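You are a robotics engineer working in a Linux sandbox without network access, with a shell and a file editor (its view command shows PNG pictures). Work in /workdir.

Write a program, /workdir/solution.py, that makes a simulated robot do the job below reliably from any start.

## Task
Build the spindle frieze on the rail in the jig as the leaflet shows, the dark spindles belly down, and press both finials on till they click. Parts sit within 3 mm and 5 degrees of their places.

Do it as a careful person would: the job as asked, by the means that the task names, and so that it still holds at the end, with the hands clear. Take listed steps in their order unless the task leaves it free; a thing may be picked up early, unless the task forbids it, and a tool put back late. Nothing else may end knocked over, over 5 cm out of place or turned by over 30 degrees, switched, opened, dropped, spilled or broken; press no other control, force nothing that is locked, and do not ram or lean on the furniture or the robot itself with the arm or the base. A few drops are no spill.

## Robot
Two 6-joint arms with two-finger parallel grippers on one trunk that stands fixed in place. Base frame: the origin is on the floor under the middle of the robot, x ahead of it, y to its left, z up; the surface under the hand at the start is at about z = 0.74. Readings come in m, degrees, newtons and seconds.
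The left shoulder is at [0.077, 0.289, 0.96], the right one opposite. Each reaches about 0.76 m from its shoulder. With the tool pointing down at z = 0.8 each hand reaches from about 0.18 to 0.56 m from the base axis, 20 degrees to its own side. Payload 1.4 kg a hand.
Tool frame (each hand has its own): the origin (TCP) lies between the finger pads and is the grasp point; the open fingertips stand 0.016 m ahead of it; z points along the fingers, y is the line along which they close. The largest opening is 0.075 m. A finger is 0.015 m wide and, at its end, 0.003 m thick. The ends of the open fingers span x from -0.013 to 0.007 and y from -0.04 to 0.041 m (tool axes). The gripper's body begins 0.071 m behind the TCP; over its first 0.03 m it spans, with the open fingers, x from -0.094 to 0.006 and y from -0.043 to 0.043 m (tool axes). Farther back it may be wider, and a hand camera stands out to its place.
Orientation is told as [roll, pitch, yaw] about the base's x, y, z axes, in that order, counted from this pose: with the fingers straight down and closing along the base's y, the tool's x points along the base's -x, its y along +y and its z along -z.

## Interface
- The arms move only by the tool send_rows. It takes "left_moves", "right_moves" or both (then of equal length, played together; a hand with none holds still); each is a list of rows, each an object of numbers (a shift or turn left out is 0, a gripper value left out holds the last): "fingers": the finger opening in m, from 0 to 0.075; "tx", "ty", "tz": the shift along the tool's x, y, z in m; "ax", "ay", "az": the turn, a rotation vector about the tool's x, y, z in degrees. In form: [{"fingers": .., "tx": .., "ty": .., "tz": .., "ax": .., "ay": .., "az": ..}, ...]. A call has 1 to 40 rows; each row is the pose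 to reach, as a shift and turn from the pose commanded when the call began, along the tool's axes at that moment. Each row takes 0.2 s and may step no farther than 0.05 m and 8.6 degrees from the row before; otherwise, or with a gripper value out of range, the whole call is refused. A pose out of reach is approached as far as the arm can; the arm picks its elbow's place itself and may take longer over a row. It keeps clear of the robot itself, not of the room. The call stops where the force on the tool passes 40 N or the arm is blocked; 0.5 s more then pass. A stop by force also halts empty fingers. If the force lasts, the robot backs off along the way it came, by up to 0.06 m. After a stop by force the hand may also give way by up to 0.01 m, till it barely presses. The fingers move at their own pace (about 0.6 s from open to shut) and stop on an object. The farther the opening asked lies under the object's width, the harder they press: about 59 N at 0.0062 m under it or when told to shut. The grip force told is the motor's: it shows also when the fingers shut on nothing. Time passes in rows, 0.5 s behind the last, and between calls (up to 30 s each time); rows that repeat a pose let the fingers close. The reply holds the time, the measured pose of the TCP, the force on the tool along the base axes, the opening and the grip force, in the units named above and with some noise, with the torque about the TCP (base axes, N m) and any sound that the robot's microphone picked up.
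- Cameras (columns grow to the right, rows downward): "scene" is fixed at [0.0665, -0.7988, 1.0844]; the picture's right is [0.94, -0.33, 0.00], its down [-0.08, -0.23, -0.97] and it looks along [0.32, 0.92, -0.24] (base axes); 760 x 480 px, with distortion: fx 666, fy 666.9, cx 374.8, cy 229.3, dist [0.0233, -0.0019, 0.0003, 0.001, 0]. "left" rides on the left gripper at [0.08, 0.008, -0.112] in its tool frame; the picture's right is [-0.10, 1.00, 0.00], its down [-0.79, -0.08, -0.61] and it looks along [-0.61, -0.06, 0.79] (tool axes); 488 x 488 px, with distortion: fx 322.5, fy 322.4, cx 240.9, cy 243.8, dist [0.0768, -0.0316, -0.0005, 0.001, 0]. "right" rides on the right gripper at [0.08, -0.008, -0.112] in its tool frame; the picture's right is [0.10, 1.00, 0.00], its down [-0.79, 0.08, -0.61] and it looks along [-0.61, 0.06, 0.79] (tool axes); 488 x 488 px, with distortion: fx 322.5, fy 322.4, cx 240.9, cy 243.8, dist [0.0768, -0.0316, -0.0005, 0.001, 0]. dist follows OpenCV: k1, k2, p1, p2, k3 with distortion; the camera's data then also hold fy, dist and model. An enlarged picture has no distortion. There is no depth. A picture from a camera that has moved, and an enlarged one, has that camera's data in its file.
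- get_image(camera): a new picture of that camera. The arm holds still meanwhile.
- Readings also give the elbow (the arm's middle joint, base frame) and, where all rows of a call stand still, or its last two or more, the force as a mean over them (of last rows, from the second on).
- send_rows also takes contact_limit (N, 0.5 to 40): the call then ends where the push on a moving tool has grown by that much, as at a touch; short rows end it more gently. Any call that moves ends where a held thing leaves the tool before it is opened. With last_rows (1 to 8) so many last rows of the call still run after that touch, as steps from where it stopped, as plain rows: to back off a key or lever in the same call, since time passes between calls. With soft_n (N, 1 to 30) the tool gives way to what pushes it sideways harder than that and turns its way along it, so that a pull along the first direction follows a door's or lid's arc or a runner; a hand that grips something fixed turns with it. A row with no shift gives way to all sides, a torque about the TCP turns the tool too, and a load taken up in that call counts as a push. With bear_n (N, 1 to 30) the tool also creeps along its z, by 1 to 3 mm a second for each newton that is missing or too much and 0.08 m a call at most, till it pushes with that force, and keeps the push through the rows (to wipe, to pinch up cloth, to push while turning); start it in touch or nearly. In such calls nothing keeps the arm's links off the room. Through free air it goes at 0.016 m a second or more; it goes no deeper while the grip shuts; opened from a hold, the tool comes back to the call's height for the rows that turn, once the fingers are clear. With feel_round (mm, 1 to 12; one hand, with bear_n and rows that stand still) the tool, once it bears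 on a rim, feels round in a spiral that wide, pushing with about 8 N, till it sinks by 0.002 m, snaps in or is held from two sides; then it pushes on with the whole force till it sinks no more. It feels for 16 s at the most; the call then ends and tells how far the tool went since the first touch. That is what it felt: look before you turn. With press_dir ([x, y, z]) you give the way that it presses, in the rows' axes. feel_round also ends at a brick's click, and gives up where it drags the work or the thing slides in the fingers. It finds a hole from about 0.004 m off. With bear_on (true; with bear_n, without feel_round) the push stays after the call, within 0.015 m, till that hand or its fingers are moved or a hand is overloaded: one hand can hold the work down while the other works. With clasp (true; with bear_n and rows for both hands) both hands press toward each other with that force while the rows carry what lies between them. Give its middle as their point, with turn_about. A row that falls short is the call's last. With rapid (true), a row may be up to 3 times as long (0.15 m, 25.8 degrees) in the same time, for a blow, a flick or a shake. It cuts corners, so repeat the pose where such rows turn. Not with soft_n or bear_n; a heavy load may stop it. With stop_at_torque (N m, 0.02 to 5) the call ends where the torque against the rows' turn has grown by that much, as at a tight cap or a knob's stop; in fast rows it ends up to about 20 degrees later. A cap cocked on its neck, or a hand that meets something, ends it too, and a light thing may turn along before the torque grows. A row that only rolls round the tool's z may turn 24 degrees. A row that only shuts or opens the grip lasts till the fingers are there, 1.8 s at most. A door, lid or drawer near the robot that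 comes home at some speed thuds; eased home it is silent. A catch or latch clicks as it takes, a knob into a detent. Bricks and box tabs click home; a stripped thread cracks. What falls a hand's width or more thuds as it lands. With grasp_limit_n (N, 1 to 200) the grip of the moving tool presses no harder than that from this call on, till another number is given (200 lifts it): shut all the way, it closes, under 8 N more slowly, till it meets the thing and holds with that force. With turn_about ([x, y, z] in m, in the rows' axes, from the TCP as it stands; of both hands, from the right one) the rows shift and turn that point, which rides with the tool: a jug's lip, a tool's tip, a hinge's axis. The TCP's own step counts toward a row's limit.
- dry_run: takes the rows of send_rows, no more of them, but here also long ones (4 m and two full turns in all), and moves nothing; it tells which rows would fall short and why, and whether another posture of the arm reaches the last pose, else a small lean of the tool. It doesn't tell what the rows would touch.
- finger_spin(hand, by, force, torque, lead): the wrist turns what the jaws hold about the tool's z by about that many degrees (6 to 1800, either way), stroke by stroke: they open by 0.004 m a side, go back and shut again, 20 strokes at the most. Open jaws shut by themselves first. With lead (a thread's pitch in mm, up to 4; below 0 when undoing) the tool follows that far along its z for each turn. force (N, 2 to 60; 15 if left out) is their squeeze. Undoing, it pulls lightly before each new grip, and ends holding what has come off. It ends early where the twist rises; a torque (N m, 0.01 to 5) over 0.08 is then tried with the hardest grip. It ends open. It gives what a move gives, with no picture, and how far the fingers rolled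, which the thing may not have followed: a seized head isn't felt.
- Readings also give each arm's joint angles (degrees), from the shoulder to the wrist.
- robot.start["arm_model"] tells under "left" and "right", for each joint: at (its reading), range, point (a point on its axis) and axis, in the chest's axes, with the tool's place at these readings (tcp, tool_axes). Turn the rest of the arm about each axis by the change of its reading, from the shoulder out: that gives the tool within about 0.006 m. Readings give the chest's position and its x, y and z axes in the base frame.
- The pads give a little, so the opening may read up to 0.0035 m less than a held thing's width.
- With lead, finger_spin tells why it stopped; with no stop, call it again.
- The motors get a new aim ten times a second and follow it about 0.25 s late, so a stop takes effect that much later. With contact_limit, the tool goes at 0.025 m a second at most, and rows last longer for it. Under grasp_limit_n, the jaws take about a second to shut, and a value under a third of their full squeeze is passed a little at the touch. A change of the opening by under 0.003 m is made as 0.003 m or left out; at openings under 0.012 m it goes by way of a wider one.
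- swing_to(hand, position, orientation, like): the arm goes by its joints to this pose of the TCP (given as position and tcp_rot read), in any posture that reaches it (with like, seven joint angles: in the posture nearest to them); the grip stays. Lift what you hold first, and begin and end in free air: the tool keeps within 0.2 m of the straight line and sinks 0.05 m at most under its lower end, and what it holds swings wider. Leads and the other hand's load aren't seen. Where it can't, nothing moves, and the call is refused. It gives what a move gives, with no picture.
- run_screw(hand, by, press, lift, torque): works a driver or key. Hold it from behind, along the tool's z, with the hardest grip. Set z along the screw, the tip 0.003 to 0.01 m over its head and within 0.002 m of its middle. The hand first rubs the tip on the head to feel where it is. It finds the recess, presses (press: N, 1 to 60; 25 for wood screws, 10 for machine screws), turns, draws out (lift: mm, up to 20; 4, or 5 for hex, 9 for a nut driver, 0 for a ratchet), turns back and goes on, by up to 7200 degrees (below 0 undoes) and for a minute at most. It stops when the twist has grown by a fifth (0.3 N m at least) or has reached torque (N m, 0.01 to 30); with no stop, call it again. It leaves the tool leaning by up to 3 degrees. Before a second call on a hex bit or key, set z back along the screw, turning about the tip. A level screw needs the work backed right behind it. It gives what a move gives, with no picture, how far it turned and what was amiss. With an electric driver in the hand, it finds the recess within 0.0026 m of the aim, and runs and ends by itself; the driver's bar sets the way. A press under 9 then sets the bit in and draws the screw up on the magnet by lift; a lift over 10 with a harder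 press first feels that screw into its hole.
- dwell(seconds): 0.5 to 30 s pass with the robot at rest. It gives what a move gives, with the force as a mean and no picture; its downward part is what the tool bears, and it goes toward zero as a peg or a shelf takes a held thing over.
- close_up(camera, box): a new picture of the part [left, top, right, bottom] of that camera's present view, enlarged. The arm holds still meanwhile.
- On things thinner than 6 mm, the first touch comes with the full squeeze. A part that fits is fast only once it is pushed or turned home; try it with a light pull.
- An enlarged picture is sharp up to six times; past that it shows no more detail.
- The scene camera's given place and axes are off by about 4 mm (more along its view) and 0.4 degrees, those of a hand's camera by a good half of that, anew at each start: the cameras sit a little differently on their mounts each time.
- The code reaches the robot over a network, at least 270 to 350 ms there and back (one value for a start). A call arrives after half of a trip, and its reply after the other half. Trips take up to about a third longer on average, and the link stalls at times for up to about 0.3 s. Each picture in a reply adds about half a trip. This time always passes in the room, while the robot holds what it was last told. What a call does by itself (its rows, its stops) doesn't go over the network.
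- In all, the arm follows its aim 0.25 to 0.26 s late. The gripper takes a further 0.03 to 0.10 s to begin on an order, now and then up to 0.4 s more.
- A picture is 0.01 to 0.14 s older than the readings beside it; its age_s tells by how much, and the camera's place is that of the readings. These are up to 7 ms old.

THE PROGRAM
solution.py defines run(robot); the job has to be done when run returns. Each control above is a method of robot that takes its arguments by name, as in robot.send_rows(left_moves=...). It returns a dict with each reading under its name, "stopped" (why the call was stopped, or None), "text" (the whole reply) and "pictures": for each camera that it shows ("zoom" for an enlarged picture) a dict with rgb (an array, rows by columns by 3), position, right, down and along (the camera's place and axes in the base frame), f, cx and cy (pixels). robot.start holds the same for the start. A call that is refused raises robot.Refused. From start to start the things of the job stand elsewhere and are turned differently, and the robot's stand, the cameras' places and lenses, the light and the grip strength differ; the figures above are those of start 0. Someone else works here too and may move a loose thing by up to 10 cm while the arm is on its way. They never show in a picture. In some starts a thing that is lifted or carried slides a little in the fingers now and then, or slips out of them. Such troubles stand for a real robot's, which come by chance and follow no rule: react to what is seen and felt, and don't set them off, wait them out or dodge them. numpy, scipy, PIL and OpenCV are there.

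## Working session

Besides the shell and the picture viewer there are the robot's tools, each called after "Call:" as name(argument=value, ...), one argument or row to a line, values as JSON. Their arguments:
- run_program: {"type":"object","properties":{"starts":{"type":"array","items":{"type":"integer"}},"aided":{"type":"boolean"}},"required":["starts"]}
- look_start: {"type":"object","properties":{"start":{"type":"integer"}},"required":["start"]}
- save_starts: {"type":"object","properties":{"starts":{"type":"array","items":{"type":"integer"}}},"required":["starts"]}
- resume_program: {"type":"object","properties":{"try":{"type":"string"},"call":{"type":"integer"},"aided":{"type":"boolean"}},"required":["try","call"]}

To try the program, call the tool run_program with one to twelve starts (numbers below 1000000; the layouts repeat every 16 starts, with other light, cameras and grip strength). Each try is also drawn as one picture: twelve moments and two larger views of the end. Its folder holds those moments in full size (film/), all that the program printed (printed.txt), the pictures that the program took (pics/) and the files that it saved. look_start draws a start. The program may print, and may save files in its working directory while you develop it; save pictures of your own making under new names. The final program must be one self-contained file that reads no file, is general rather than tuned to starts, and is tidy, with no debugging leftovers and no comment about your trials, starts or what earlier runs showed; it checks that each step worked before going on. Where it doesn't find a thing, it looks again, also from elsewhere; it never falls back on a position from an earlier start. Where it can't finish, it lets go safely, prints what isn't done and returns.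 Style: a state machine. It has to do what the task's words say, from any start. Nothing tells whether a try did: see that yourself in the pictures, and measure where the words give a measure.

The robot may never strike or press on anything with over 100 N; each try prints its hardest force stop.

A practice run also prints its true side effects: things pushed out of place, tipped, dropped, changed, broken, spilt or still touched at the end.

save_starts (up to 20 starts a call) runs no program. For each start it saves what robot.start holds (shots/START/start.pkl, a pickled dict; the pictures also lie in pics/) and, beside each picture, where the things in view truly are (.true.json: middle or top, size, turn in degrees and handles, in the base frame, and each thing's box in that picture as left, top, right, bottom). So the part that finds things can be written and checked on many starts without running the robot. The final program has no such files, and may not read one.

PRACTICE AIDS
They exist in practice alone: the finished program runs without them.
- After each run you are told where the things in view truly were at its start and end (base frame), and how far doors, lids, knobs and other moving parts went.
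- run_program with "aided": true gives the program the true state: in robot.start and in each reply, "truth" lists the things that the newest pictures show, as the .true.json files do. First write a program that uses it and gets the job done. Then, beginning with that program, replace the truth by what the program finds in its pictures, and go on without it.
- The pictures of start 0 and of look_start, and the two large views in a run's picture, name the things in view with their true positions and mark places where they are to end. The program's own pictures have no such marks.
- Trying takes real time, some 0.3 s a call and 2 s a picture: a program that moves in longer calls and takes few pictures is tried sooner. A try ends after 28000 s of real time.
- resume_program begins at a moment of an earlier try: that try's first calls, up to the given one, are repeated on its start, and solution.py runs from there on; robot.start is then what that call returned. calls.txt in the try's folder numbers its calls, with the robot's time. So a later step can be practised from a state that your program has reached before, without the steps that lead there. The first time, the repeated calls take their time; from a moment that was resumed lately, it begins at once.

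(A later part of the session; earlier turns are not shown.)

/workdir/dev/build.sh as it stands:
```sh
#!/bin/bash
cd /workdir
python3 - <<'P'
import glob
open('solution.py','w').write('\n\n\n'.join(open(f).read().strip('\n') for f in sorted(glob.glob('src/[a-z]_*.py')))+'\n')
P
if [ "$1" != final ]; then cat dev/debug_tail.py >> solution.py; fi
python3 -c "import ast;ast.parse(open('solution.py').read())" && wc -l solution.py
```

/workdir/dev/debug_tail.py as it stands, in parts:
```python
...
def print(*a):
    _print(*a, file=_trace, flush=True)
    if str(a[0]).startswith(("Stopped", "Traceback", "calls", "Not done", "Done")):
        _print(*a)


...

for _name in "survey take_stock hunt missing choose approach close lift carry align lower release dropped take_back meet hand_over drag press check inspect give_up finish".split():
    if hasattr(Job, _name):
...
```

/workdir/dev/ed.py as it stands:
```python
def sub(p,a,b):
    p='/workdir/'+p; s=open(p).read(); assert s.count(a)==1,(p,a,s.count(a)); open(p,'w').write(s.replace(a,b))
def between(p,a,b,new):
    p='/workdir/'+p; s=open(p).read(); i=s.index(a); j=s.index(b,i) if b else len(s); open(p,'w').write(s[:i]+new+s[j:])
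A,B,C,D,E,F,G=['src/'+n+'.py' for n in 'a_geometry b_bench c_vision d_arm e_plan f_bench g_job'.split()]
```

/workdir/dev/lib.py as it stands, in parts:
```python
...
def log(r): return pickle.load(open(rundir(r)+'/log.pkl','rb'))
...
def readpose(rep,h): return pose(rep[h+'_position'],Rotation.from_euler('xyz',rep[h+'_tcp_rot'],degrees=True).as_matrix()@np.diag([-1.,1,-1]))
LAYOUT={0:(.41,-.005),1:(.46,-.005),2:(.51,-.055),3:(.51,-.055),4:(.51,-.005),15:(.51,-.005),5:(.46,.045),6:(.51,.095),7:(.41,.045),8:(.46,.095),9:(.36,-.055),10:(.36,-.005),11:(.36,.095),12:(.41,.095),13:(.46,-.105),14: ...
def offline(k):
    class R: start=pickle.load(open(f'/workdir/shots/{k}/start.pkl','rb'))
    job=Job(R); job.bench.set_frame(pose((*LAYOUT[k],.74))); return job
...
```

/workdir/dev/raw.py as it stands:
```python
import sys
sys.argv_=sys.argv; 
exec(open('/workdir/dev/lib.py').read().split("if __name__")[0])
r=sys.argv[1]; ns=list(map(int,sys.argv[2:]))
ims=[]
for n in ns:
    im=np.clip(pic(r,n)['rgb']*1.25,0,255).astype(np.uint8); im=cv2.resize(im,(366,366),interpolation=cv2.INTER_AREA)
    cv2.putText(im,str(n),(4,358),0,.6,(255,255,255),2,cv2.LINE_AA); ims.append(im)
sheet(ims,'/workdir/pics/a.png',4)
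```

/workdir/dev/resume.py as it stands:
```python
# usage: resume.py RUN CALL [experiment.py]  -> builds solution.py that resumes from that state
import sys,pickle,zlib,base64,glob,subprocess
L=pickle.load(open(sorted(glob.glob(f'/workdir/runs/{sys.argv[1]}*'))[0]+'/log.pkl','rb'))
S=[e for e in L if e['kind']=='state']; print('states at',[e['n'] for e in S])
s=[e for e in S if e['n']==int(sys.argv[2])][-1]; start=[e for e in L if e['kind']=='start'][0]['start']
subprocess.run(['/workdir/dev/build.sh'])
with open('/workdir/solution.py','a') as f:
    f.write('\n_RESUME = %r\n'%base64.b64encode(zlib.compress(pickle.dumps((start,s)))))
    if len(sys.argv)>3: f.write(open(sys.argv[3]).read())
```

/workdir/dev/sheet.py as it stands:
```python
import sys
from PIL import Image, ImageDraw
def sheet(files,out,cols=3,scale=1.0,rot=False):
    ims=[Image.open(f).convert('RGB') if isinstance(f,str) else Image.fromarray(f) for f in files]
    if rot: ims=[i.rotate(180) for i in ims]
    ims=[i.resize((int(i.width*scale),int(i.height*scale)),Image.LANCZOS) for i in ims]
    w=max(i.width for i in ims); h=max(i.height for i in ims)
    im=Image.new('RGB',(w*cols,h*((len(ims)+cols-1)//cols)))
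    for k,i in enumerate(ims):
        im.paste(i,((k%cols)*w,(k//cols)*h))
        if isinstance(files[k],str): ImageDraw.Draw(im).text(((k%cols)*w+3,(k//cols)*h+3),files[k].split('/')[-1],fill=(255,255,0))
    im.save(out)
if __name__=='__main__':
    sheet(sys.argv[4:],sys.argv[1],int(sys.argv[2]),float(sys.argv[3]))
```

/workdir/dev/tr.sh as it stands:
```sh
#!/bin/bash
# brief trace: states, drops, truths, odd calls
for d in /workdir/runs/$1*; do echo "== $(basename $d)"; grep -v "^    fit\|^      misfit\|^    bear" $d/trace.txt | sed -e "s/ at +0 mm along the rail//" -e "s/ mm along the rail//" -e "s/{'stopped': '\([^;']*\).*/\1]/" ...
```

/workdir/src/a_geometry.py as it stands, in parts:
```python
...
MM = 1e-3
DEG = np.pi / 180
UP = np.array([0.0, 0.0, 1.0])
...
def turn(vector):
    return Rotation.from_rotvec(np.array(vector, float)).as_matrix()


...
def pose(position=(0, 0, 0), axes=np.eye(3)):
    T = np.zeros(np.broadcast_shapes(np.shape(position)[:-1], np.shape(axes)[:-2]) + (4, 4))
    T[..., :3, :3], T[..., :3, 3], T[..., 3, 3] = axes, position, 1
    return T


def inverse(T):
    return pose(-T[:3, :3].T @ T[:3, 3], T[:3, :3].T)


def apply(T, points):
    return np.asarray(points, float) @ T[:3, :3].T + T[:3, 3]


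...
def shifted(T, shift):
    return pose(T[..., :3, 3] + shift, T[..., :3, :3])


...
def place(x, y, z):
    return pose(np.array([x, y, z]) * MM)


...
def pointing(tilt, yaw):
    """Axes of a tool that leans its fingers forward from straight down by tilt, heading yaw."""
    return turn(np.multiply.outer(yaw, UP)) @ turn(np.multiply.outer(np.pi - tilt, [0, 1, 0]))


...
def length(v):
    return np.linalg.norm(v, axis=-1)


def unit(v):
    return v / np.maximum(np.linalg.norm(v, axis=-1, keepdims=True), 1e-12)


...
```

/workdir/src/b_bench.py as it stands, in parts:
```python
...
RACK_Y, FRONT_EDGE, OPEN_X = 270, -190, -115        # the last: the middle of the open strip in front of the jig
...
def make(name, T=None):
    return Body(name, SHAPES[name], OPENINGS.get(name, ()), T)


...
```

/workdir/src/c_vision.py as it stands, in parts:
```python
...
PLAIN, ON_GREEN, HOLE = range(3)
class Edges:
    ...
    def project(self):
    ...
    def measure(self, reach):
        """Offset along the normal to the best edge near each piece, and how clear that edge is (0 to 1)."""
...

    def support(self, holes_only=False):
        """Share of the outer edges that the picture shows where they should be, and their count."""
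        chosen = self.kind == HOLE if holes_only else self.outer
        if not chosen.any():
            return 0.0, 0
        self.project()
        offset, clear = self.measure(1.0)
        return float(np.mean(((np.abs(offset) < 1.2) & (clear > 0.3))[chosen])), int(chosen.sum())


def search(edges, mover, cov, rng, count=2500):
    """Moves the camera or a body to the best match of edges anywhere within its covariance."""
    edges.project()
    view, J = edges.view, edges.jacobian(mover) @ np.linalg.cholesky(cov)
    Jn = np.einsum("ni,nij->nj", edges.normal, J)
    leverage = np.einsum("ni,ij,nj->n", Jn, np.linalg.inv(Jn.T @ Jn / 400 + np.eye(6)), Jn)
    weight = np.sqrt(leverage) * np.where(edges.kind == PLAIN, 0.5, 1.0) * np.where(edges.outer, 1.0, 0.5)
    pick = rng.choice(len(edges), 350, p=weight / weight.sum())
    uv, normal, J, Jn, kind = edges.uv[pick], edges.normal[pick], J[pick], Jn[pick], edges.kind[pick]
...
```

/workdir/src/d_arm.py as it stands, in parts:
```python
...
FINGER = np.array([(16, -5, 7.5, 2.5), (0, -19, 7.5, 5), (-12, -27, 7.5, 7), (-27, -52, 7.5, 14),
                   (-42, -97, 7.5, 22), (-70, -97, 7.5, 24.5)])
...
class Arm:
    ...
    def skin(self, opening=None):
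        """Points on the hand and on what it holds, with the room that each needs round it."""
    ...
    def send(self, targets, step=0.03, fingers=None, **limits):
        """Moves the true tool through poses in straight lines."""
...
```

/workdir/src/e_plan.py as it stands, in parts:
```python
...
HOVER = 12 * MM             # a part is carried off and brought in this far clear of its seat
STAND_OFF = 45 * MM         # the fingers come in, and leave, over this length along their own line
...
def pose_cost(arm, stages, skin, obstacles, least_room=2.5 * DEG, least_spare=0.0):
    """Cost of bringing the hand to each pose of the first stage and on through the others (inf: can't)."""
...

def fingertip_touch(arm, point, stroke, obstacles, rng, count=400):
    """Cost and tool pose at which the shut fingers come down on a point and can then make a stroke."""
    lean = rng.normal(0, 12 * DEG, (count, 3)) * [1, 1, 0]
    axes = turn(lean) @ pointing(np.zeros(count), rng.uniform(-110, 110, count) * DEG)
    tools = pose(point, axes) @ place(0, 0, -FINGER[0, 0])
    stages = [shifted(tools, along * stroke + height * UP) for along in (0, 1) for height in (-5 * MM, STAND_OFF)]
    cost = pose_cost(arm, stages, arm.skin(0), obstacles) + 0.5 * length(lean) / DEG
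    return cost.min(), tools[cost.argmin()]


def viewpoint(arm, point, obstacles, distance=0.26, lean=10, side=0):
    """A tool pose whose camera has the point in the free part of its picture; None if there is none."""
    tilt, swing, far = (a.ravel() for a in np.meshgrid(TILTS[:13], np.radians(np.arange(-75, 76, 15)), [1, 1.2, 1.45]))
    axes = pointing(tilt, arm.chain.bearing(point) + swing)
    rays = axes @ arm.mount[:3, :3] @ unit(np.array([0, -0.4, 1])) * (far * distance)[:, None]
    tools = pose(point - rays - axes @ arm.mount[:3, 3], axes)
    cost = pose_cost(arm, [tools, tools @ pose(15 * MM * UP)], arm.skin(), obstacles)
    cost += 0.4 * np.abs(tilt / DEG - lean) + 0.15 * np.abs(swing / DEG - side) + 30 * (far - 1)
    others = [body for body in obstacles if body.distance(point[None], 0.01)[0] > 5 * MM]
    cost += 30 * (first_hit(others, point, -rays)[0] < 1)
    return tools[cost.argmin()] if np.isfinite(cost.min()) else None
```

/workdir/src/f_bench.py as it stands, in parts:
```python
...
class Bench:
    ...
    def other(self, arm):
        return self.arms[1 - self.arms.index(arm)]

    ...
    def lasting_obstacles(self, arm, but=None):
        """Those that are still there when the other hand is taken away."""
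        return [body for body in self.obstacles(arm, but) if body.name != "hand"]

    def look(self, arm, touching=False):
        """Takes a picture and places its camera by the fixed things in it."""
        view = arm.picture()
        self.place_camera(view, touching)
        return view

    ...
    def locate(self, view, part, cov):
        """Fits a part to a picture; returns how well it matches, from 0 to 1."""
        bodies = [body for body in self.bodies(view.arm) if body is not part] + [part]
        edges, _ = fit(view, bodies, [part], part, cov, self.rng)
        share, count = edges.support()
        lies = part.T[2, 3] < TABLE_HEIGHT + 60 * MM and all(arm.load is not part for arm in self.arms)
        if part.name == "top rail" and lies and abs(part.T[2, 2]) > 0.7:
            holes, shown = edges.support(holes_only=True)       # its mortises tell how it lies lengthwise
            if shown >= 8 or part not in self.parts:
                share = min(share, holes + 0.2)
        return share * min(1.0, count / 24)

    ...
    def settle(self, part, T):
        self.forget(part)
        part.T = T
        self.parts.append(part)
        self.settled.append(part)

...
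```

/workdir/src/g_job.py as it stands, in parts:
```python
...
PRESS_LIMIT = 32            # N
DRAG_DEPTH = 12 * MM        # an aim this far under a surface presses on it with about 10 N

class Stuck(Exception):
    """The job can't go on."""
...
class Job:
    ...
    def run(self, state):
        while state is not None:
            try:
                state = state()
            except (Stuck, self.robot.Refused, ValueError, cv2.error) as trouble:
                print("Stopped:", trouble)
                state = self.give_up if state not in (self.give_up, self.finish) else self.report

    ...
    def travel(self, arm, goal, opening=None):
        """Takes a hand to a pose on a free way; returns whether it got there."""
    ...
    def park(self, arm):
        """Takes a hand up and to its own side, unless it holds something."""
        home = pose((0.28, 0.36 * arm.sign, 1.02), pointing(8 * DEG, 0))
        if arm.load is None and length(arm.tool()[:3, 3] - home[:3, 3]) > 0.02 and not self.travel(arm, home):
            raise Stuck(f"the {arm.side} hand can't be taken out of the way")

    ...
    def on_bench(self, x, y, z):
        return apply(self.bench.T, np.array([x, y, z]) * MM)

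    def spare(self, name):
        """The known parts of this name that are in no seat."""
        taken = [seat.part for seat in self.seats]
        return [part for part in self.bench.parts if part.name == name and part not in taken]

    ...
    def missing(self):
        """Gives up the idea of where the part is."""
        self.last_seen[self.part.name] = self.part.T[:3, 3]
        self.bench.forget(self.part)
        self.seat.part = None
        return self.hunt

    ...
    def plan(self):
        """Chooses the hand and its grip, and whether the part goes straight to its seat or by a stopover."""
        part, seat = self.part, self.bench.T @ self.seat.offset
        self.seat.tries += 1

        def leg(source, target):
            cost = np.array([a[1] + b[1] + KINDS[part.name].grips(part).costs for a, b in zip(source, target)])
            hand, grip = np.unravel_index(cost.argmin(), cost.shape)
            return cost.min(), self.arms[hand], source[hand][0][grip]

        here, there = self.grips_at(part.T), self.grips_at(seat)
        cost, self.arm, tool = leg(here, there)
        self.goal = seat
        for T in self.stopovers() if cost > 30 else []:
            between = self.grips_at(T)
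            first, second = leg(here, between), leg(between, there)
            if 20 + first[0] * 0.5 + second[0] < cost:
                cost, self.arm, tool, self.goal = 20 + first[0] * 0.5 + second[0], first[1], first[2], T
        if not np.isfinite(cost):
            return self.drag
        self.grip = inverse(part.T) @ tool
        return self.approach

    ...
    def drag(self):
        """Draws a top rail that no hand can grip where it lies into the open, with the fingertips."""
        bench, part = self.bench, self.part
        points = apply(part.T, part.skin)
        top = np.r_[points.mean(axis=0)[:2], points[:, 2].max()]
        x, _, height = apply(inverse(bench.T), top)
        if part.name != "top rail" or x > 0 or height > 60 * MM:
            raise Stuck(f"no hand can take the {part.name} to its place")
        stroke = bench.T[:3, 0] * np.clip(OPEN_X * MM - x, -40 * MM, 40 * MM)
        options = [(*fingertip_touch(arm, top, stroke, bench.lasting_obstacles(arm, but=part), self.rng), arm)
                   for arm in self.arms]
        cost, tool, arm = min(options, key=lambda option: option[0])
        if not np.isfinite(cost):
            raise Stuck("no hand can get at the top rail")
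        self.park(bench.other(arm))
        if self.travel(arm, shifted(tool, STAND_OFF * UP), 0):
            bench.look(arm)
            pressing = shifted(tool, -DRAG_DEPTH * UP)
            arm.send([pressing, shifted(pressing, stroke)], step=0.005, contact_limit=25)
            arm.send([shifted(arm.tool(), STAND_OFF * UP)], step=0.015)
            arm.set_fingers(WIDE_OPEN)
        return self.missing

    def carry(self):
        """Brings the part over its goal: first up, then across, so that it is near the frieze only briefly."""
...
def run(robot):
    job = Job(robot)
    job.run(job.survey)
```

Call:
resume_program(
  try="020_start74",
  call=174,
  aided=true,
)

```text
start 74: the program ran to its end; ended at 491 s after 70 calls; force stops 0; side effects: none; picture: runs/035_start74/film.png
truly, at the start (base frame, m): top rail middle [0.259, 0.0, 0.751], turned 99.0 degrees; ball spindle middle [0.295, 0.265, 0.81], turned -90.0 degrees; vase spindle middle [0.24, 0.265, 0.81], turned -90.0 degrees; ball spindle middle [0.35, 0.265, 0.81], turned -90.0 degrees; vase spindle middle [0.405, 0.265, 0.81], turned -90.0 degrees; ball spindle middle [0.46, 0.265, 0.81], turned -90.0 degrees; end post middle [0.385, -0.275, 0.82], turned -90.0 degrees; end post middle [0.45, -0.275, 0.82], turned -90.0 degrees; acorn finial middle [0.259, -0.275, 0.778], turned -89.0 degrees; acorn finial middle [0.336, -0.266, 0.778], turned -83.0 degrees; bottom rail middle [0.36, -0.005, 0.763], turned -90.0 degrees; dead bolt middle [0.425, -0.494, 0.748], turned -90.0 degrees; steel lever middle [0.295, -0.515, 0.755], turned -90.0 degrees; copper lever middle [0.351, -0.515, 0.755], turned -90.0 degrees; leaflet middle [0.548, 0.006, 0.873], turned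 -84.0 degrees; brass lever middle [0.238, -0.515, 0.755], turned -90.0 degrees
truly, at the end (base frame, m): top rail middle [0.36, -0.005, 0.885], turned 90.0 degrees; ball spindle middle [0.36, -0.109, 0.824], turned -135.0 degrees; vase spindle middle [0.36, -0.057, 0.824], turned -165.0 degrees; ball spindle middle [0.36, -0.005, 0.824], turned -135.0 degrees; vase spindle middle [0.36, 0.046, 0.824], turned -135.0 degrees; ball spindle middle [0.36, 0.099, 0.824], turned -120.0 degrees; end post middle [0.36, 0.151, 0.834], turned 0.0 degrees; end post middle [0.359, -0.161, 0.834], turned 0.0 degrees; acorn finial middle [0.259, -0.275, 0.778], turned -89.0 degrees; acorn finial middle [0.336, -0.266, 0.778], turned -83.0 degrees; steel lever middle [0.295, -0.515, 0.755], turned -90.0 degrees; brass lever middle [0.238, -0.515, 0.755], turned -90.0 degrees; copper lever middle [0.351, -0.515, 0.755], turned -90.0 degrees; dead bolt middle [0.425, -0.494, 0.748], turned -90.0 degrees; latch bolt middle [0.485, -0.5, 0.747], turned -90.0 degrees; bottom rail middle [0.36, -0.005, 0.763], turned -90.0 degrees
truly, parts that move: lift crank wheel turns from 0 (shut) to 2880 (open) degrees: -0 at the start, -0 to -0 on the way, -0 at the end
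Done: the frieze is built.
calls 244 real 107 cpu 26
```

```bash
cd /workdir; dev/tr.sh 035
```

```text
== 035_start74
rail at [-100.9    5.    -0. ] [ 0.  -0.   9.2];DRAG 174;   [call 177: {'stopped': "stopped in row 22 (left hand): the force on the tool changed by as much as was asked; the commanded pos;MISSING 179;HUNT 179;rail at [-101.2    6.    -0.3] [-0.  -0.   9.1];DRAG 182;   [call 185: {'stopped': "stopped in row 18 (right hand): the force on the tool changed by as much as was asked; the commanded po;MISSING 187;HUNT 187;rail at [-114.8   52.9   16. ] [-6.6 81.8  7.6];DRAG 189;MISSING 195;HUNT 195;CHOOSE 197;APPROACH 197 top rail | left tilt 15 heading -81;CLOSE 205;LIFT 206 width 35.7;CARRY 208;ALIGN 210;LOWER 224;RELEASE 230;CHECK 232;CHOOSE 238;INSPECT 238;CHOOSE 243;FINISH 243;Done: the frieze is built.;calls 244 real 107 cpu 26;
```

```bash
cd /workdir/dev; python3 - <<'E'
from lib import *
L=log('035'); o=[e for e in L if e['kind']=='state'][0]['T'][:3,3]
for e in L:
    if e['kind']=='call' and e['name']=='send_rows' and e['n']<=195:
        h='left' if 'left_moves' in e['kw'] else 'right'; r=e['reply']; rows=e['kw'][h+'_moves']; T=readpose(r,h)
        print(e['n'],h[0],len(rows),'tip',((apply(T,16*MM*UP)-o)/MM).round(1),'z',T[:3,2],'F',r[h+'_force'],r[h+'_grip_width'],str(r['stopped'])[:250],r.get('heard'))
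E
python3 raw.py 035 176 184 191; ls ../runs/035_start74/film
```

```text
175 l 14 tip [-102.8    7.6   68.4] z [ 0.11  0.03 -0.99] F [-0.3, 2.0, 0.5] 0.0 None None
177 l 25 tip [-103.     9.3   23.6] z [-0.01  0.04 -1.  ] F [1.9, -3.2, 4.8] 0.0 stopped in row 22 (left hand): the force on the tool changed by as much as was asked; the commanded pose now lies on the row's line, as far along as the tool got None
178 l 6 tip [-101.2    9.    65.5] z [ 0.    0.03 -1.  ] F [1.2, -0.4, -1.0] 0.0 None None
179 l 3 tip [-100.7   10.1   66.6] z [ 0.01  0.04 -1.  ] F [-0.3, 0.2, 0.9] 0.075 None None
180 l 23 tip [-73.  368.6 263.1] z [ 0.15  0.01 -0.99] F [-1.4, -0.1, -1.8] 0.075 None None
181 r 14 tip [-113.9  -28.1  235.8] z [ 0.03  0.07 -1.  ] F [-1.4, -2.8, -1.2] 0.0453 None None
183 r 10 tip [-95.    6.3  70.9] z [ 0.12 -0.04 -0.99] F [-0.1, -2.2, 0.2] 0.0 None None
185 r 24 tip [-94.4   3.   24.7] z [ 0.11 -0.05 -0.99] F [-0.3, 2.8, 6.6] 0.0 stopped in row 18 (right hand): the force on the tool changed by as much as was asked; the commanded pose now lies on the row's line, as far along as the tool got None
186 r 5 tip [-94.4   2.2  66.1] z [ 0.11 -0.05 -0.99] F [0.0, 1.1, -0.3] 0.0 None None
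187 r 3 tip [-93.7   1.7  67.5] z [ 0.11 -0.05 -0.99] F [-1.1, -1.4, -0.2] 0.075 None None
188 r 10 tip [-117.3  -28.2  234.5] z [ 0.04  0.06 -1.  ] F [-0.5, -1.3, -0.9] 0.075 None None
190 r 14 tip [ -74.6 -350.9  261.9] z [ 0.12 -0.   -0.99] F [-1.4, 1.4, -1.2] 0.075 None None
191 l 19 tip [-103.9   58.9   82.4] z [ 0.13 -0.01 -0.99] F [-1.0, 1.6, 1.0] 0.0 None None
193 l 25 tip [-61.9  58.8  25.7] z [ 0.13 -0.01 -0.99] F [-1.2, 1.4, 0.8] 0.0 None None
194 l 5 tip [-60.6  60.3  70.1] z [ 0.14 -0.   -0.99] F [0.5, -0.7, -1.7] 0.0 None None
195 l 3 tip [-60.4  60.5  70.5] z [ 0.14 -0.   -0.99] F [0.9, -1.5, -0.7] 0.075 None None
00_0s.png
01_26s.png
02_52s.png
03_85s.png
04_112s.png
05_139s.png
06_179s.png
07_213s.png
08_272s.png
09_346s.png
10_407s.png
11_491s.pngTraceback (most recent call last):
  File "/workdir/dev/raw.py", line 7, in <module>
    im=np.clip(pic(r,n)['rgb']*1.25,0,255).astype(np.uint8); im=cv2.resize(im,(366,366),interpolation=cv2.INTER_AREA)
               ~~~^^^^^
  File "<string>", line 12, in pic
ValueError: 191 is not in list
```

View /workdir/pics/a.png

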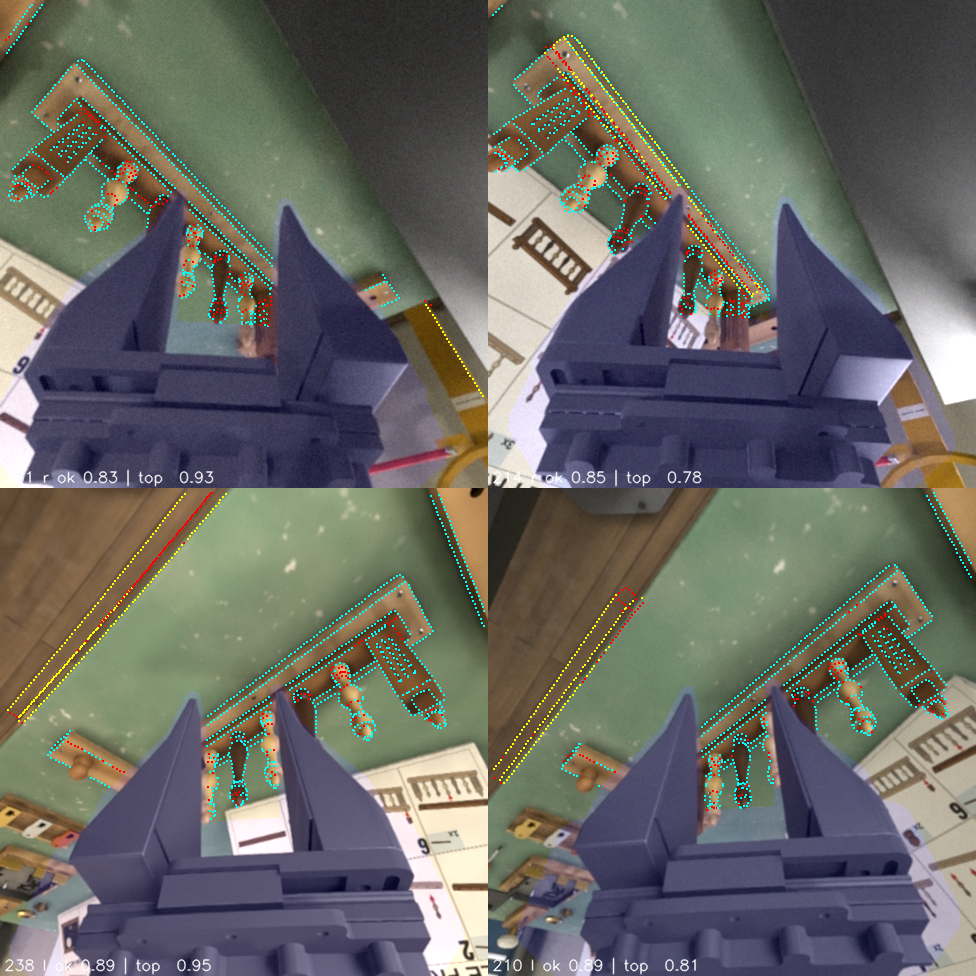

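```bash
cd /workdir/dev; python3 - <<'E'
from lib import *
L=log('035')
for e in L:
    if e['kind']=='locate' and e['n'] in (182,189,197) : print(e['n'],round(e['score'],2),len(e['edges'][0]),((inverse(e['bench'])@e['T'])[:3,3]/MM).round(),e['T'][:3,1],e['T'][2,2].round(2), 'holes',(e['edges'][1]==HOLE).sum(),e['edges'][2][e['edges'][1]==HOLE].sum())
E
python3 lib.py 035 182 189
```

```text
182 1.0 271 [-101.    6.   -0.] [-0.16  0.99 -0.  ] 1.0 holes 17 17
182 1.0 271 [-101.    6.   -0.] [-0.16  0.99  0.  ] 1.0 holes 17 17
189 0.2 265 [-109.   52.   -0.] [-0.16  0.99  0.  ] 1.0 holes 15 0
189 0.38 283 [-111.   68.   -0.] [-0.16  0.99  0.  ] 1.0 holes 33 4
189 0.32 329 [-107.   52.   22.] [-0.16  0.99  0.  ] -1.0 holes 17 2
189 0.34 341 [-108.   60.   22.] [-0.16  0.99  0.  ] -1.0 holes 29 4
189 0.97 275 [-114.   46.   16.] [-0.16  0.99 -0.  ] 0.14 holes 0 0
189 0.99 275 [-115.   53.   16.] [-0.16  0.99  0.  ] 0.14 holes 0 0
189 0.39 301 [-97.  48.  16.] [-0.18  0.98 -0.  ] 0.14 holes 0 0
189 0.51 309 [-97.  58.  16.] [-0.16  0.99  0.  ] 0.14 holes 6 0
197 1.0 164 [-101.    5.   -0.] [-0.16  0.99  0.  ] 1.0 holes 16 16
197 1.0 164 [-101.    5.   -0.] [-0.16  0.99  0.  ] 1.0 holes 16 16
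```

View /workdir/pics/a.png

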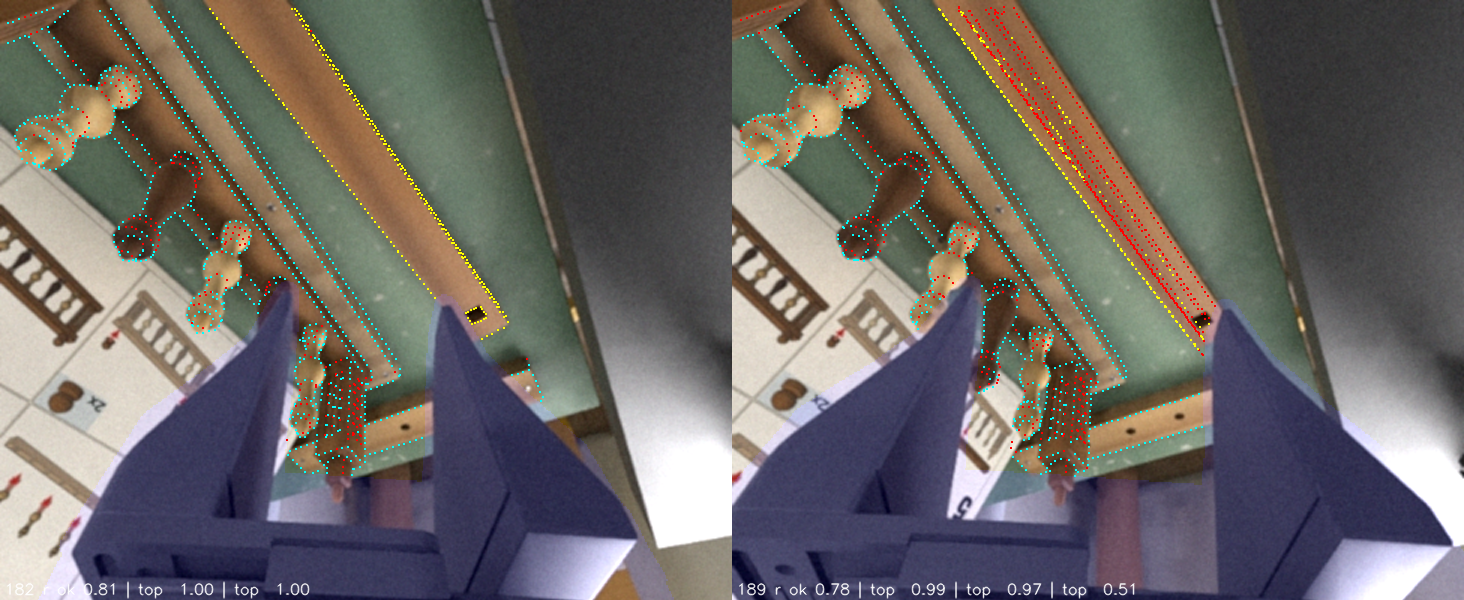

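```bash
cd /workdir/dev; python3 - <<'E'
from ed import *
between(C,'    def support(self','def search(','''    def support(self, chosen=None):
        """Share of the chosen pieces, else of the outer ones, that the picture shows in place, and their count."""
        chosen = self.outer if chosen is None else chosen
        if not chosen.any():
            return 0.0, 0
        self.project()
        offset, clear = self.measure(1.0)
        return float(np.mean(((np.abs(offset) < 1.2) & (clear > 0.3))[chosen])), int(chosen.sum())


''')
between(F,'        if part.name == "top rail" and lies','        return share * min','''        if part.name == "top rail" and lies:    # its mortises tell how it lies lengthwise; on its side, its ends
            ends = edges.outer & (np.abs(unit(edges.local[:, 1] - edges.local[:, 0])[:, 1]) < 0.5)
            marks, shown = edges.support(edges.kind == HOLE if abs(part.T[2, 2]) > 0.7 else ends)
            if shown >= 8 or part not in self.parts:
                share = min(share, marks * min(1.0, shown / 5) + 0.2)
''')
between(G,'''        if self.travel(arm, shifted(tool, STAND_OFF * UP), 0):''','''        return self.missing''','''        if self.travel(arm, shifted(tool, STAND_OFF * UP), 0):
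            for height in (HOVER, 3 * MM):
                arm.send([shifted(tool, height * UP)], step=0.01)
                bench.look(arm)
            pressing = shifted(tool, -DRAG_DEPTH * UP)
            arm.send([pressing, shifted(pressing, stroke)], step=0.005, contact_limit=25)
            arm.send([shifted(arm.tool(), STAND_OFF * UP)], step=0.015)
''')
sub(G,'''DRAG_DEPTH = 12 * MM        # an aim this far under a surface presses on it with about 10 N''','''DRAG_DEPTH = 5 * MM         # the soft arm presses lightly on a surface when it aims this far under it''')
E
sed -n '/def drag/,/def carry/p' ../src/g_job.py
cat > x_drag.py <<'E'


def _push(job, to):
    bench, part = job.bench, job.spare("top rail")[0]
    job.part = part
    points = apply(part.T, part.skin)
    x, y, _ = apply(inverse(bench.T), points.mean(axis=0)) / MM
    half = 18 if abs(part.T[2, 2]) > .7 else 12
    start, stroke = job.on_bench(x - half - 14, y, 12), np.array([to - x + 9, 0, 0]) * MM
    cost, tool, arm = min([(*fingertip_touch(arm, start, stroke, bench.lasting_obstacles(arm, but=part), job.rng), arm) for arm in job.arms], key=lambda o: o[0])
    print("push", x, y, cost)
    job.park(bench.other(arm))
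    assert np.isfinite(cost) and job.travel(arm, shifted(tool, STAND_OFF * UP), 0)
    bench.look(arm)
    arm.send([tool], step=0.01)
    arm.send([shifted(tool, stroke)], step=0.005, contact_limit=15)
    arm.send([shifted(arm.tool(), np.array([-0.005, 0, 0])), shifted(arm.tool(), STAND_OFF * UP)], step=0.015)
    r = job.robot.get_image(camera="scene")
    print("TRUTH", [(np.round((np.array(t["centre"]) - bench.T[:3, 3]) / MM).tolist(), t["yaw"], t.get("tilt")) for t in r["truth"] if t["name"] == "top rail"])
    job.missing()


def _experiment(job):
    for seat in job.seats[-2:]:
        job.seats.remove(seat)
    job.seat = job.seats[7]
    _push(job, -50)
    job.run(job.choose)
E
cd ..; python3 dev/resume.py 020_start72 199 dev/x_drag.py | tail -1
```

```text
    def drag(self):
        """Draws a top rail that no hand can grip where it lies into the open, with the fingertips."""
        bench, part = self.bench, self.part
        points = apply(part.T, part.skin)
        top = np.r_[points.mean(axis=0)[:2], points[:, 2].max()]
        x, _, height = apply(inverse(bench.T), top)
        if part.name != "top rail" or x > 0 or height > 60 * MM:
            raise Stuck(f"no hand can take the {part.name} to its place")
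        stroke = bench.T[:3, 0] * np.clip(OPEN_X * MM - x, -40 * MM, 40 * MM)
        options = [(*fingertip_touch(arm, top, stroke, bench.lasting_obstacles(arm, but=part), self.rng), arm)
                   for arm in self.arms]
        cost, tool, arm = min(options, key=lambda option: option[0])
        if not np.isfinite(cost):
            raise Stuck("no hand can get at the top rail")
        self.park(bench.other(arm))
        if self.travel(arm, shifted(tool, STAND_OFF * UP), 0):
            for height in (HOVER, 3 * MM):
                arm.send([shifted(tool, height * UP)], step=0.01)
                bench.look(arm)
            pressing = shifted(tool, -DRAG_DEPTH * UP)
            arm.send([pressing, shifted(pressing, stroke)], step=0.005, contact_limit=25)
            arm.send([shifted(arm.tool(), STAND_OFF * UP)], step=0.015)
        return self.missing

    def carry(self):
states at [17, 37, 63, 87, 109, 129, 152, 173, 194, 199, 241, 260, 273, 296, 309, 317]
```

Call:
resume_program(
  try="020_start72",
  call=199,
  aided=true,
)

```text
start 72: the program ran to its end; ended at 632 s after 99 calls; force stops 0; side effects: none; picture: runs/036_start72/film.png
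truly, at the start (base frame, m): top rail middle [0.317, 0.104, 0.751], turned -85.0 degrees; ball spindle middle [0.395, 0.365, 0.81], turned -90.0 degrees; vase spindle middle [0.34, 0.365, 0.81], turned -90.0 degrees; ball spindle middle [0.45, 0.365, 0.81], turned -90.0 degrees; vase spindle middle [0.505, 0.365, 0.81], turned -90.0 degrees; ball spindle middle [0.56, 0.365, 0.81], turned -90.0 degrees; end post middle [0.485, -0.175, 0.82], turned -90.0 degrees; end post middle [0.55, -0.175, 0.82], turned -90.0 degrees; acorn finial middle [0.366, -0.179, 0.778], turned -100.0 degrees; acorn finial middle [0.44, -0.172, 0.778], turned -96.0 degrees; brass lever middle [0.338, -0.415, 0.755], turned -90.0 degrees; steel lever middle [0.395, -0.415, 0.755], turned -90.0 degrees; copper lever middle [0.451, -0.415, 0.755], turned -90.0 degrees; cross screwdriver middle [0.33, -0.635, 0.755], turned 90.0 degrees; dead bolt middle [0.525, -0.394, 0.748], turned -90.0 degrees; latch bolt middle [0.585, -0.4, 0.747], turned -90.0 degrees
truly, at the end (base frame, m): top rail middle [0.46, 0.095, 0.885], turned -90.0 degrees; ball spindle middle [0.459, -0.009, 0.824], turned -150.0 degrees; vase spindle middle [0.46, 0.043, 0.824], turned -150.0 degrees; ball spindle middle [0.46, 0.095, 0.824], turned -135.0 degrees; vase spindle middle [0.46, 0.147, 0.824], turned -120.0 degrees; ball spindle middle [0.46, 0.199, 0.824], turned -105.0 degrees; end post middle [0.46, 0.251, 0.834], turned 90.0 degrees; end post middle [0.46, -0.061, 0.834], turned 0.0 degrees; acorn finial middle [0.366, -0.179, 0.778], turned -100.0 degrees; acorn finial middle [0.44, -0.172, 0.778], turned -96.0 degrees; brass lever middle [0.338, -0.415, 0.755], turned -90.0 degrees; steel lever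 middle [0.395, -0.415, 0.755], turned -90.0 degrees; copper lever middle [0.451, -0.415, 0.755], turned -90.0 degrees; dead bolt middle [0.525, -0.394, 0.748], turned -90.0 degrees; cross screwdriver middle [0.33, -0.635, 0.755], turned 90.0 degrees; latch bolt middle [0.585, -0.4, 0.747], turned -90.0 degrees
Done: the frieze is built.
calls 298 real 153 cpu 38
```

```bash
cd /workdir; dev/tr.sh 036; cat > dev/t57.py <<'E'
from lib import *
L=log(sys.argv[1]); o=[e for e in L if e['kind']=='state'][0]['T'][:3,3]
for e in L:
    if not int(sys.argv[2])<=e['n']<=int(sys.argv[3]): continue
    if e['kind']=='call' and e['name']=='send_rows':
        h='left' if 'left_moves' in e['kw'] else 'right'; r=e['reply']; rows=e['kw'][h+'_moves']; T=readpose(r,h)
        print(e['n'],h[0],len(rows),'tip',((apply(T,16*MM*UP)-o)/MM).round(1),'z',T[:3,2],'F',r[h+'_force'],r[h+'_grip_width'],str(r['stopped'])[:50],r.get('heard'))
    if e['kind']=='locate' and e['score']>.78: print('   ',e['n'],e['name'],round(e['score'],2),((inverse(e['bench'])@e['T'])[:3,3]/MM).round(),e['T'][:3,1],e['T'][2,2].round(2))
E
python3 dev/t57.py 036 199 235
```

```text
== 036_start72
push -142.3726855089936 9.522789828516274 4.422474180749417;TRUTH [([-56.0, 18.0, 11.0], -88.0, 0)];MISSING 205;CHOOSE 205;HUNT 205;CHOOSE 207;DRAG 207;   !! camera not placed, picture 210 749 0.45;MISSING 214;HUNT 214;CHOOSE 216;DRAG 216;MISSING 223;HUNT 223;CHOOSE 225;DRAG 225;MISSING 232;HUNT 232;CHOOSE 234;APPROACH 234 top rail | left tilt 15 heading -89;CLOSE 244;LIFT 245 width 35.7;CARRY 247;   [call 248: stopped in row 8 (left hand): the held thing left the tool];DROPPED 248;MISSING 250;HUNT 250;CHOOSE 252;INSPECT 252;CHOOSE 256;APPROACH 256 top rail | left tilt 15 heading -88;CLOSE 260;LIFT 261 width 35.7;CARRY 263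;ALIGN 265;LOWER 275;RELEASE 281;CHECK 283;CHOOSE 289;INSPECT 289;CHOOSE 297;FINISH 297;Done: the frieze is built.;calls 298 real 153 cpu 38;
200 l 17 tip [-175.4   11.6   55.1] z [-0.02 -0.05 -1.  ] F [-1.0, 1.3, 0.0] 0.0 None None
202 l 7 tip [-175.9   10.5   10.7] z [-0.01 -0.05 -1.  ] F [-0.4, 0.5, 0.8] 0.0 None None
203 l 23 tip [-80.4  13.3  11.8] z [-0.04 -0.04 -1.  ] F [-3.9, 0.6, 3.0] 0.0 None None
204 l 9 tip [-81.   13.5  55.3] z [-0.04 -0.05 -1.  ] F [1.3, 0.2, -1.5] 0.0 None None
206 l 12 tip [-155.2   24.6  237.4] z [-0.01 -0.02 -1.  ] F [-1.4, 1.1, -0.4] 0.0 None None
    207 top rail 0.98 [-59.  14.  -0.] [-0.03  1.   -0.  ] 1.0
    207 top rail 0.99 [-59.  14.  -0.] [-0.03  1.   -0.  ] 1.0
208 l 14 tip [-60.1  15.9  66.6] z [ 0.07  0.03 -1.  ] F [-1.5, 0.8, 0.4] 0.0 None None
209 l 6 tip [-58.7  13.9  32.6] z [ 0.07  0.03 -1.  ] F [0.0, 0.1, 1.2] 0.0 None None
211 l 3 tip [-59.8  13.8  24. ] z [ 0.08  0.03 -1.  ] F [-0.5, 0.1, 1.3] 0.0 None None
213 l 15 tip [-82.3  14.8  20.3] z [ 0.14  0.03 -0.99] F [1.7, 0.0, 8.2] 0.0 None None
214 l 6 tip [-83.4  15.6  62.7] z [ 0.14  0.03 -0.99] F [0.2, -0.7, -0.8] 0.0 None None
215 l 15 tip [-89.9  36.1 234.8] z [ 0.08 -0.06 -1.  ] F [-1.4, -0.2, -1.6] 0.0 None None
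    216 top rail 0.93 [-65.  14.  -0.] [-0.03  1.    0.  ] 1.0
    216 top rail 0.92 [-65.  14.  -0.] [-0.03  1.    0.  ] 1.0
217 l 16 tip [-64.3  17.3  66.6] z [ 0.13  0.01 -0.99] F [0.0, -0.3, 0.8] 0.0 None None
218 l 6 tip [-63.7  15.6  33.2] z [ 0.13  0.01 -0.99] F [-0.6, -0.4, 0.4] 0.0 None None
220 l 3 tip [-64.6  16.2  22.9] z [ 0.13  0.01 -0.99] F [0.6, -0.7, 1.2] 0.0 None None
222 l 15 tip [-100.4   16.    17. ] z [ 0.15  0.02 -0.99] F [-0.2, -0.1, 2.2] 0.0 None None
223 l 6 tip [-99.8  15.7  61.8] z [ 0.15  0.02 -0.99] F [0.6, -0.2, -0.8] 0.0 None None
224 l 16 tip [-94.9  37.1 233.6] z [ 0.08 -0.06 -0.99] F [1.4, -2.2, 1.0] 0.0 None None
    225 top rail 0.91 [-70.  14.  -0.] [-0.03  1.   -0.  ] 1.0
    225 top rail 0.92 [-70.  14.  -0.] [-0.03  1.    0.  ] 1.0
226 l 17 tip [-70.5  18.5  67.1] z [-0.02 -0.   -1.  ] F [-1.0, 1.5, 0.7] 0.0 None None
227 l 6 tip [-69.9  17.4  33.5] z [-0.02 -0.   -1.  ] F [-2.2, 1.2, 0.6] 0.0 None None
229 l 3 tip [-69.9  18.4  24.7] z [-0.02 -0.   -1.  ] F [0.1, 0.4, 0.6] 0.0 None None
231 l 15 tip [-90.5  16.2  20.4] z [ 0.05  0.01 -1.  ] F [4.3, -2.0, 8.0] 0.0 None None
232 l 6 tip [-89.8  17.1  63.3] z [ 0.05  0.01 -1.  ] F [1.5, -1.4, -0.7] 0.0 None None
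233 l 17 tip [-100.8   35.5  235.2] z [ 0.08 -0.06 -1.  ] F [0.2, -1.2, -1.8] 0.0 None None
    234 top rail 0.92 [-77.  14.  -0.] [-0.02  1.    0.  ] 1.0
    234 top rail 0.92 [-77.  14.  -0.] [-0.02  1.    0.  ] 1.0
235 l 14 tip [-75.1  26.5  50. ] z [ 0.01 -0.28 -0.96] F [-0.4, -0.7, 0.6] 0.0528 None None
```

```bash
cd /workdir/dev; python3 - <<'E'
from ed import *
between(E,'def fingertip_touch(','def viewpoint(','''def raking(arm, point, stroke, obstacles, rng, count=600):
    """Cost and tool pose at which the shut fingers' tips are at a point and can make a stroke from there."""
    lean = rng.uniform(-1, 1, (count, 3)) * [10 * DEG, 40 * DEG, 0]
    axes = turn(lean) @ pointing(np.zeros(count), rng.uniform(-110, 110, count) * DEG)
    tools = pose(point, axes) @ place(0, 0, -FINGER[0, 0])
    stages = [shifted(tools, along * stroke + height * UP) for along in (0, 1) for height in (3 * MM, STAND_OFF)]
    cost = pose_cost(arm, stages, arm.skin(0), obstacles, least_spare=-2 * MM) + 0.3 * length(lean) / DEG
    return cost.min(), tools[cost.argmin()]


''')
between(G,'    def drag(self)','    def carry(self)','''    def rake(self):
        """Hooks the fingertips behind a top rail that no hand can grip where it lies, and draws it into the open."""
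        bench, part = self.bench, self.part
        points = apply(inverse(bench.T) @ part.T, part.skin) / MM
        (x, y, _), top = points.mean(axis=0), points[:, 2].max()
        if part.name != "top rail" or x > 0 or top > 60:
            raise Stuck(f"no hand can take the {part.name} to its place")
        way, half_width = np.sign(OPEN_X - x), 19 if top < 30 else 13
        behind = self.on_bench(x - way * (half_width + 8), y, top)
        stroke = bench.T[:3, 0] * way * np.clip(abs(OPEN_X - x) + 8, 25, 40) * MM
        options = [(*raking(arm, behind, stroke, bench.lasting_obstacles(arm, but=part), self.rng), arm)
                   for arm in self.arms]
        cost, tool, arm = min(options, key=lambda option: option[0])
        if not np.isfinite(cost):
            raise Stuck("no hand can get at the top rail")
        self.park(bench.other(arm))
        if self.travel(arm, shifted(tool, STAND_OFF * UP), 0):
            for height in (HOVER, 4 * MM):
                bench.look(arm)
                arm.send([shifted(tool, height * UP)], step=0.01)
            hooked = shifted(tool, -6 * MM * UP)
            arm.send([hooked, shifted(hooked, stroke)], step=0.005, contact_limit=25)
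            arm.send([shifted(arm.tool(), STAND_OFF * UP)], step=0.015)
        return self.missing

''')
s=open('/workdir/'+G).read().replace('self.drag','self.rake'); open('/workdir/'+G,'w').write(s)
sub(G,'''DRAG_DEPTH = 5 * MM         # the soft arm presses lightly on a surface when it aims this far under it
''','')
sub('dev/debug_tail.py','hand_over drag','hand_over rake')
E
sed -i 's/fingertip_touch/raking/' x_drag.py
cat > t56.py <<'E'
from lib import *
for k in (0,1,2,4,5,6,7,8,9,10,11,12,13,14):
  job=offline(k); b=job.bench; rng=job.rng
  for s in job.seats[:7]:
      p=make(s.name); b.settle(p,b.T@s.offset)
  out=[]
  for x,h,st in ((-55+27,22,-40),(-65+27,22,-40),(-48+21,36,-40),(-124-21,36,25)):
    top=job.on_bench(x,0,h)
    c,t=min((raking(a,top,np.array([st*MM,0,0]),b.lasting_obstacles(a),rng) for a in job.arms),key=lambda o:o[0])
    out.append('%.0f lean %.0f head %.0f'%(c,np.degrees(np.arccos(-t[2,2])),np.degrees(np.arctan2(-t[0,1],t[1,1]))))
  print(k,LAYOUT[k],out)
E
python3 t56.py
```

```text
0 (0.41, -0.005) ['14 lean 29 head -88', '11 lean 26 head 80', '12 lean 29 head 88', '1 lean 2 head -58']
1 (0.46, -0.005) ['15 lean 29 head -88', '11 lean 26 head 80', '13 lean 29 head 88', '1 lean 1 head -44']
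2 (0.51, -0.055) ['14 lean 29 head -88', '12 lean 26 head 80', '13 lean 29 head 88', '1 lean 4 head 36']
4 (0.51, -0.005) ['15 lean 29 head -88', '11 lean 26 head 80', '13 lean 29 head 88', '0 lean 1 head -44']
5 (0.46, 0.045) ['15 lean 29 head -88', '11 lean 26 head 80', '12 lean 29 head 88', '0 lean 1 head -44']
6 (0.51, 0.095) ['15 lean 29 head 103', '11 lean 26 head 80', '13 lean 32 head 89', '0 lean 1 head -35']
7 (0.41, 0.045) ['15 lean 29 head -88', '10 lean 26 head 80', '12 lean 29 head 88', '1 lean 1 head -44']
8 (0.46, 0.095) ['15 lean 29 head 103', '10 lean 26 head 80', '12 lean 29 head 88', '1 lean 1 head -35']
9 (0.36, -0.055) ['13 lean 29 head -88', '11 lean 26 head 80', '12 lean 29 head 88', '3 lean 1 head -35']
10 (0.36, -0.005) ['14 lean 29 head -88', '10 lean 26 head 80', '12 lean 29 head 88', '3 lean 1 head -35']
11 (0.36, 0.095) ['15 lean 29 head -88', '10 lean 26 head 80', '11 lean 29 head 88', '2 lean 1 head -35']
12 (0.41, 0.095) ['15 lean 29 head 103', '10 lean 26 head 80', '12 lean 29 head 88', '0 lean 1 head -44']
13 (0.46, -0.105) ['14 lean 29 head -88', '11 lean 21 head -110', '13 lean 39 head -65', '1 lean 4 head 36']
14 (0.51, 0.045) ['15 lean 29 head -88', '11 lean 26 head 80', '13 lean 29 head 88', '1 lean 1 head -44']
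```

```bash
cd /workdir/dev; python3 - <<'E'
s=open('x_drag.py').read()
s=s.replace('''def _experiment(job):''','''def _lean(job, seat, way):
    bench = job.bench
    y = seat.offset[1, 3] / MM
    start, stroke = job.on_bench(-way * 20, y, 136), np.array([way * 36, 0, 0]) * MM
    cost, tool, arm = min([(*raking(arm, start, stroke, bench.lasting_obstacles(arm, but=seat.part), job.rng), arm) for arm in job.arms], key=lambda o: o[0])
    job.park(bench.other(arm))
    assert np.isfinite(cost) and job.travel(arm, shifted(tool, STAND_OFF * UP), 0)
    bench.look(arm)
    arm.send([tool], step=0.01)
    arm.send([shifted(tool, stroke)], step=0.005, contact_limit=8)
    arm.send([shifted(arm.tool(), np.array([-0.008 * way, 0, 0])), shifted(arm.tool(), STAND_OFF * UP)], step=0.015)
    r = job.robot.get_image(camera="scene")
    print("TRUTH", [t.get("tilt") for t in r["truth"] if "spindle" in t["name"]])
    job.inspected = False


def _experiment(job):''').replace('''    _push(job, -50)
''','''    _lean(job, job.seats[0], -1)
    _lean(job, job.seats[4], 1)
    _push(job, -48)
''')
open('x_drag.py','w').write(s)
E
cd ..; python3 dev/resume.py 020_start74 174 dev/x_drag.py | tail -1
```

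```text
states at [16, 37, 59, 81, 101, 123, 151, 169, 174, 208, 235, 247, 272, 284, 289]
```

Call:
resume_program(
  try="020_start74",
  call=174,
  aided=true,
)

```text
start 74: the program ran to its end; ended at 606 s after 122 calls; force stops 0; side effects: none; picture: runs/037_start74/film.png
truly, at the start (base frame, m): top rail middle [0.259, 0.0, 0.751], turned 99.0 degrees; ball spindle middle [0.295, 0.265, 0.81], turned -90.0 degrees; vase spindle middle [0.24, 0.265, 0.81], turned -90.0 degrees; ball spindle middle [0.35, 0.265, 0.81], turned -90.0 degrees; vase spindle middle [0.405, 0.265, 0.81], turned -90.0 degrees; ball spindle middle [0.46, 0.265, 0.81], turned -90.0 degrees; end post middle [0.385, -0.275, 0.82], turned -90.0 degrees; end post middle [0.45, -0.275, 0.82], turned -90.0 degrees; acorn finial middle [0.259, -0.275, 0.778], turned -89.0 degrees; acorn finial middle [0.336, -0.266, 0.778], turned -83.0 degrees; bottom rail middle [0.36, -0.005, 0.763], turned -90.0 degrees; dead bolt middle [0.425, -0.494, 0.748], turned -90.0 degrees; steel lever middle [0.295, -0.515, 0.755], turned -90.0 degrees; copper lever middle [0.351, -0.515, 0.755], turned -90.0 degrees; leaflet middle [0.548, 0.006, 0.873], turned -84.0 degrees; brass lever middle [0.238, -0.515, 0.755], turned -90.0 degrees
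truly, at the end (base frame, m): top rail middle [0.36, -0.006, 0.885], turned 90.0 degrees; ball spindle middle [0.359, -0.109, 0.824], turned -120.0 degrees; vase spindle middle [0.36, -0.057, 0.824], turned -165.0 degrees; ball spindle middle [0.36, -0.005, 0.824], turned -135.0 degrees; vase spindle middle [0.36, 0.047, 0.824], turned -136.0 degrees; ball spindle middle [0.36, 0.099, 0.824], turned -120.0 degrees; end post middle [0.36, 0.151, 0.834], turned 0.0 degrees; end post middle [0.359, -0.161, 0.834], turned 0.0 degrees; acorn finial middle [0.259, -0.275, 0.778], turned -89.0 degrees; acorn finial middle [0.336, -0.266, 0.778], turned -83.0 degrees; steel lever middle [0.295, -0.515, 0.755], turned -90.0 degrees; brass lever middle [0.238, -0.515, 0.755], turned -90.0 degrees; copper lever middle [0.351, -0.515, 0.755], turned -90.0 degrees; dead bolt middle [0.425, -0.494, 0.748], turned -90.0 degrees; latch bolt middle [0.485, -0.5, 0.747], turned -90.0 degrees; bottom rail middle [0.36, -0.005, 0.763], turned -90.0 degrees
truly, parts that move: lift crank wheel turns from 0 (shut) to 2880 (open) degrees: -0 at the start, -0 to -0 on the way, -0 at the end
Done: the frieze is built.
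calls 296 real 190 cpu 46
```

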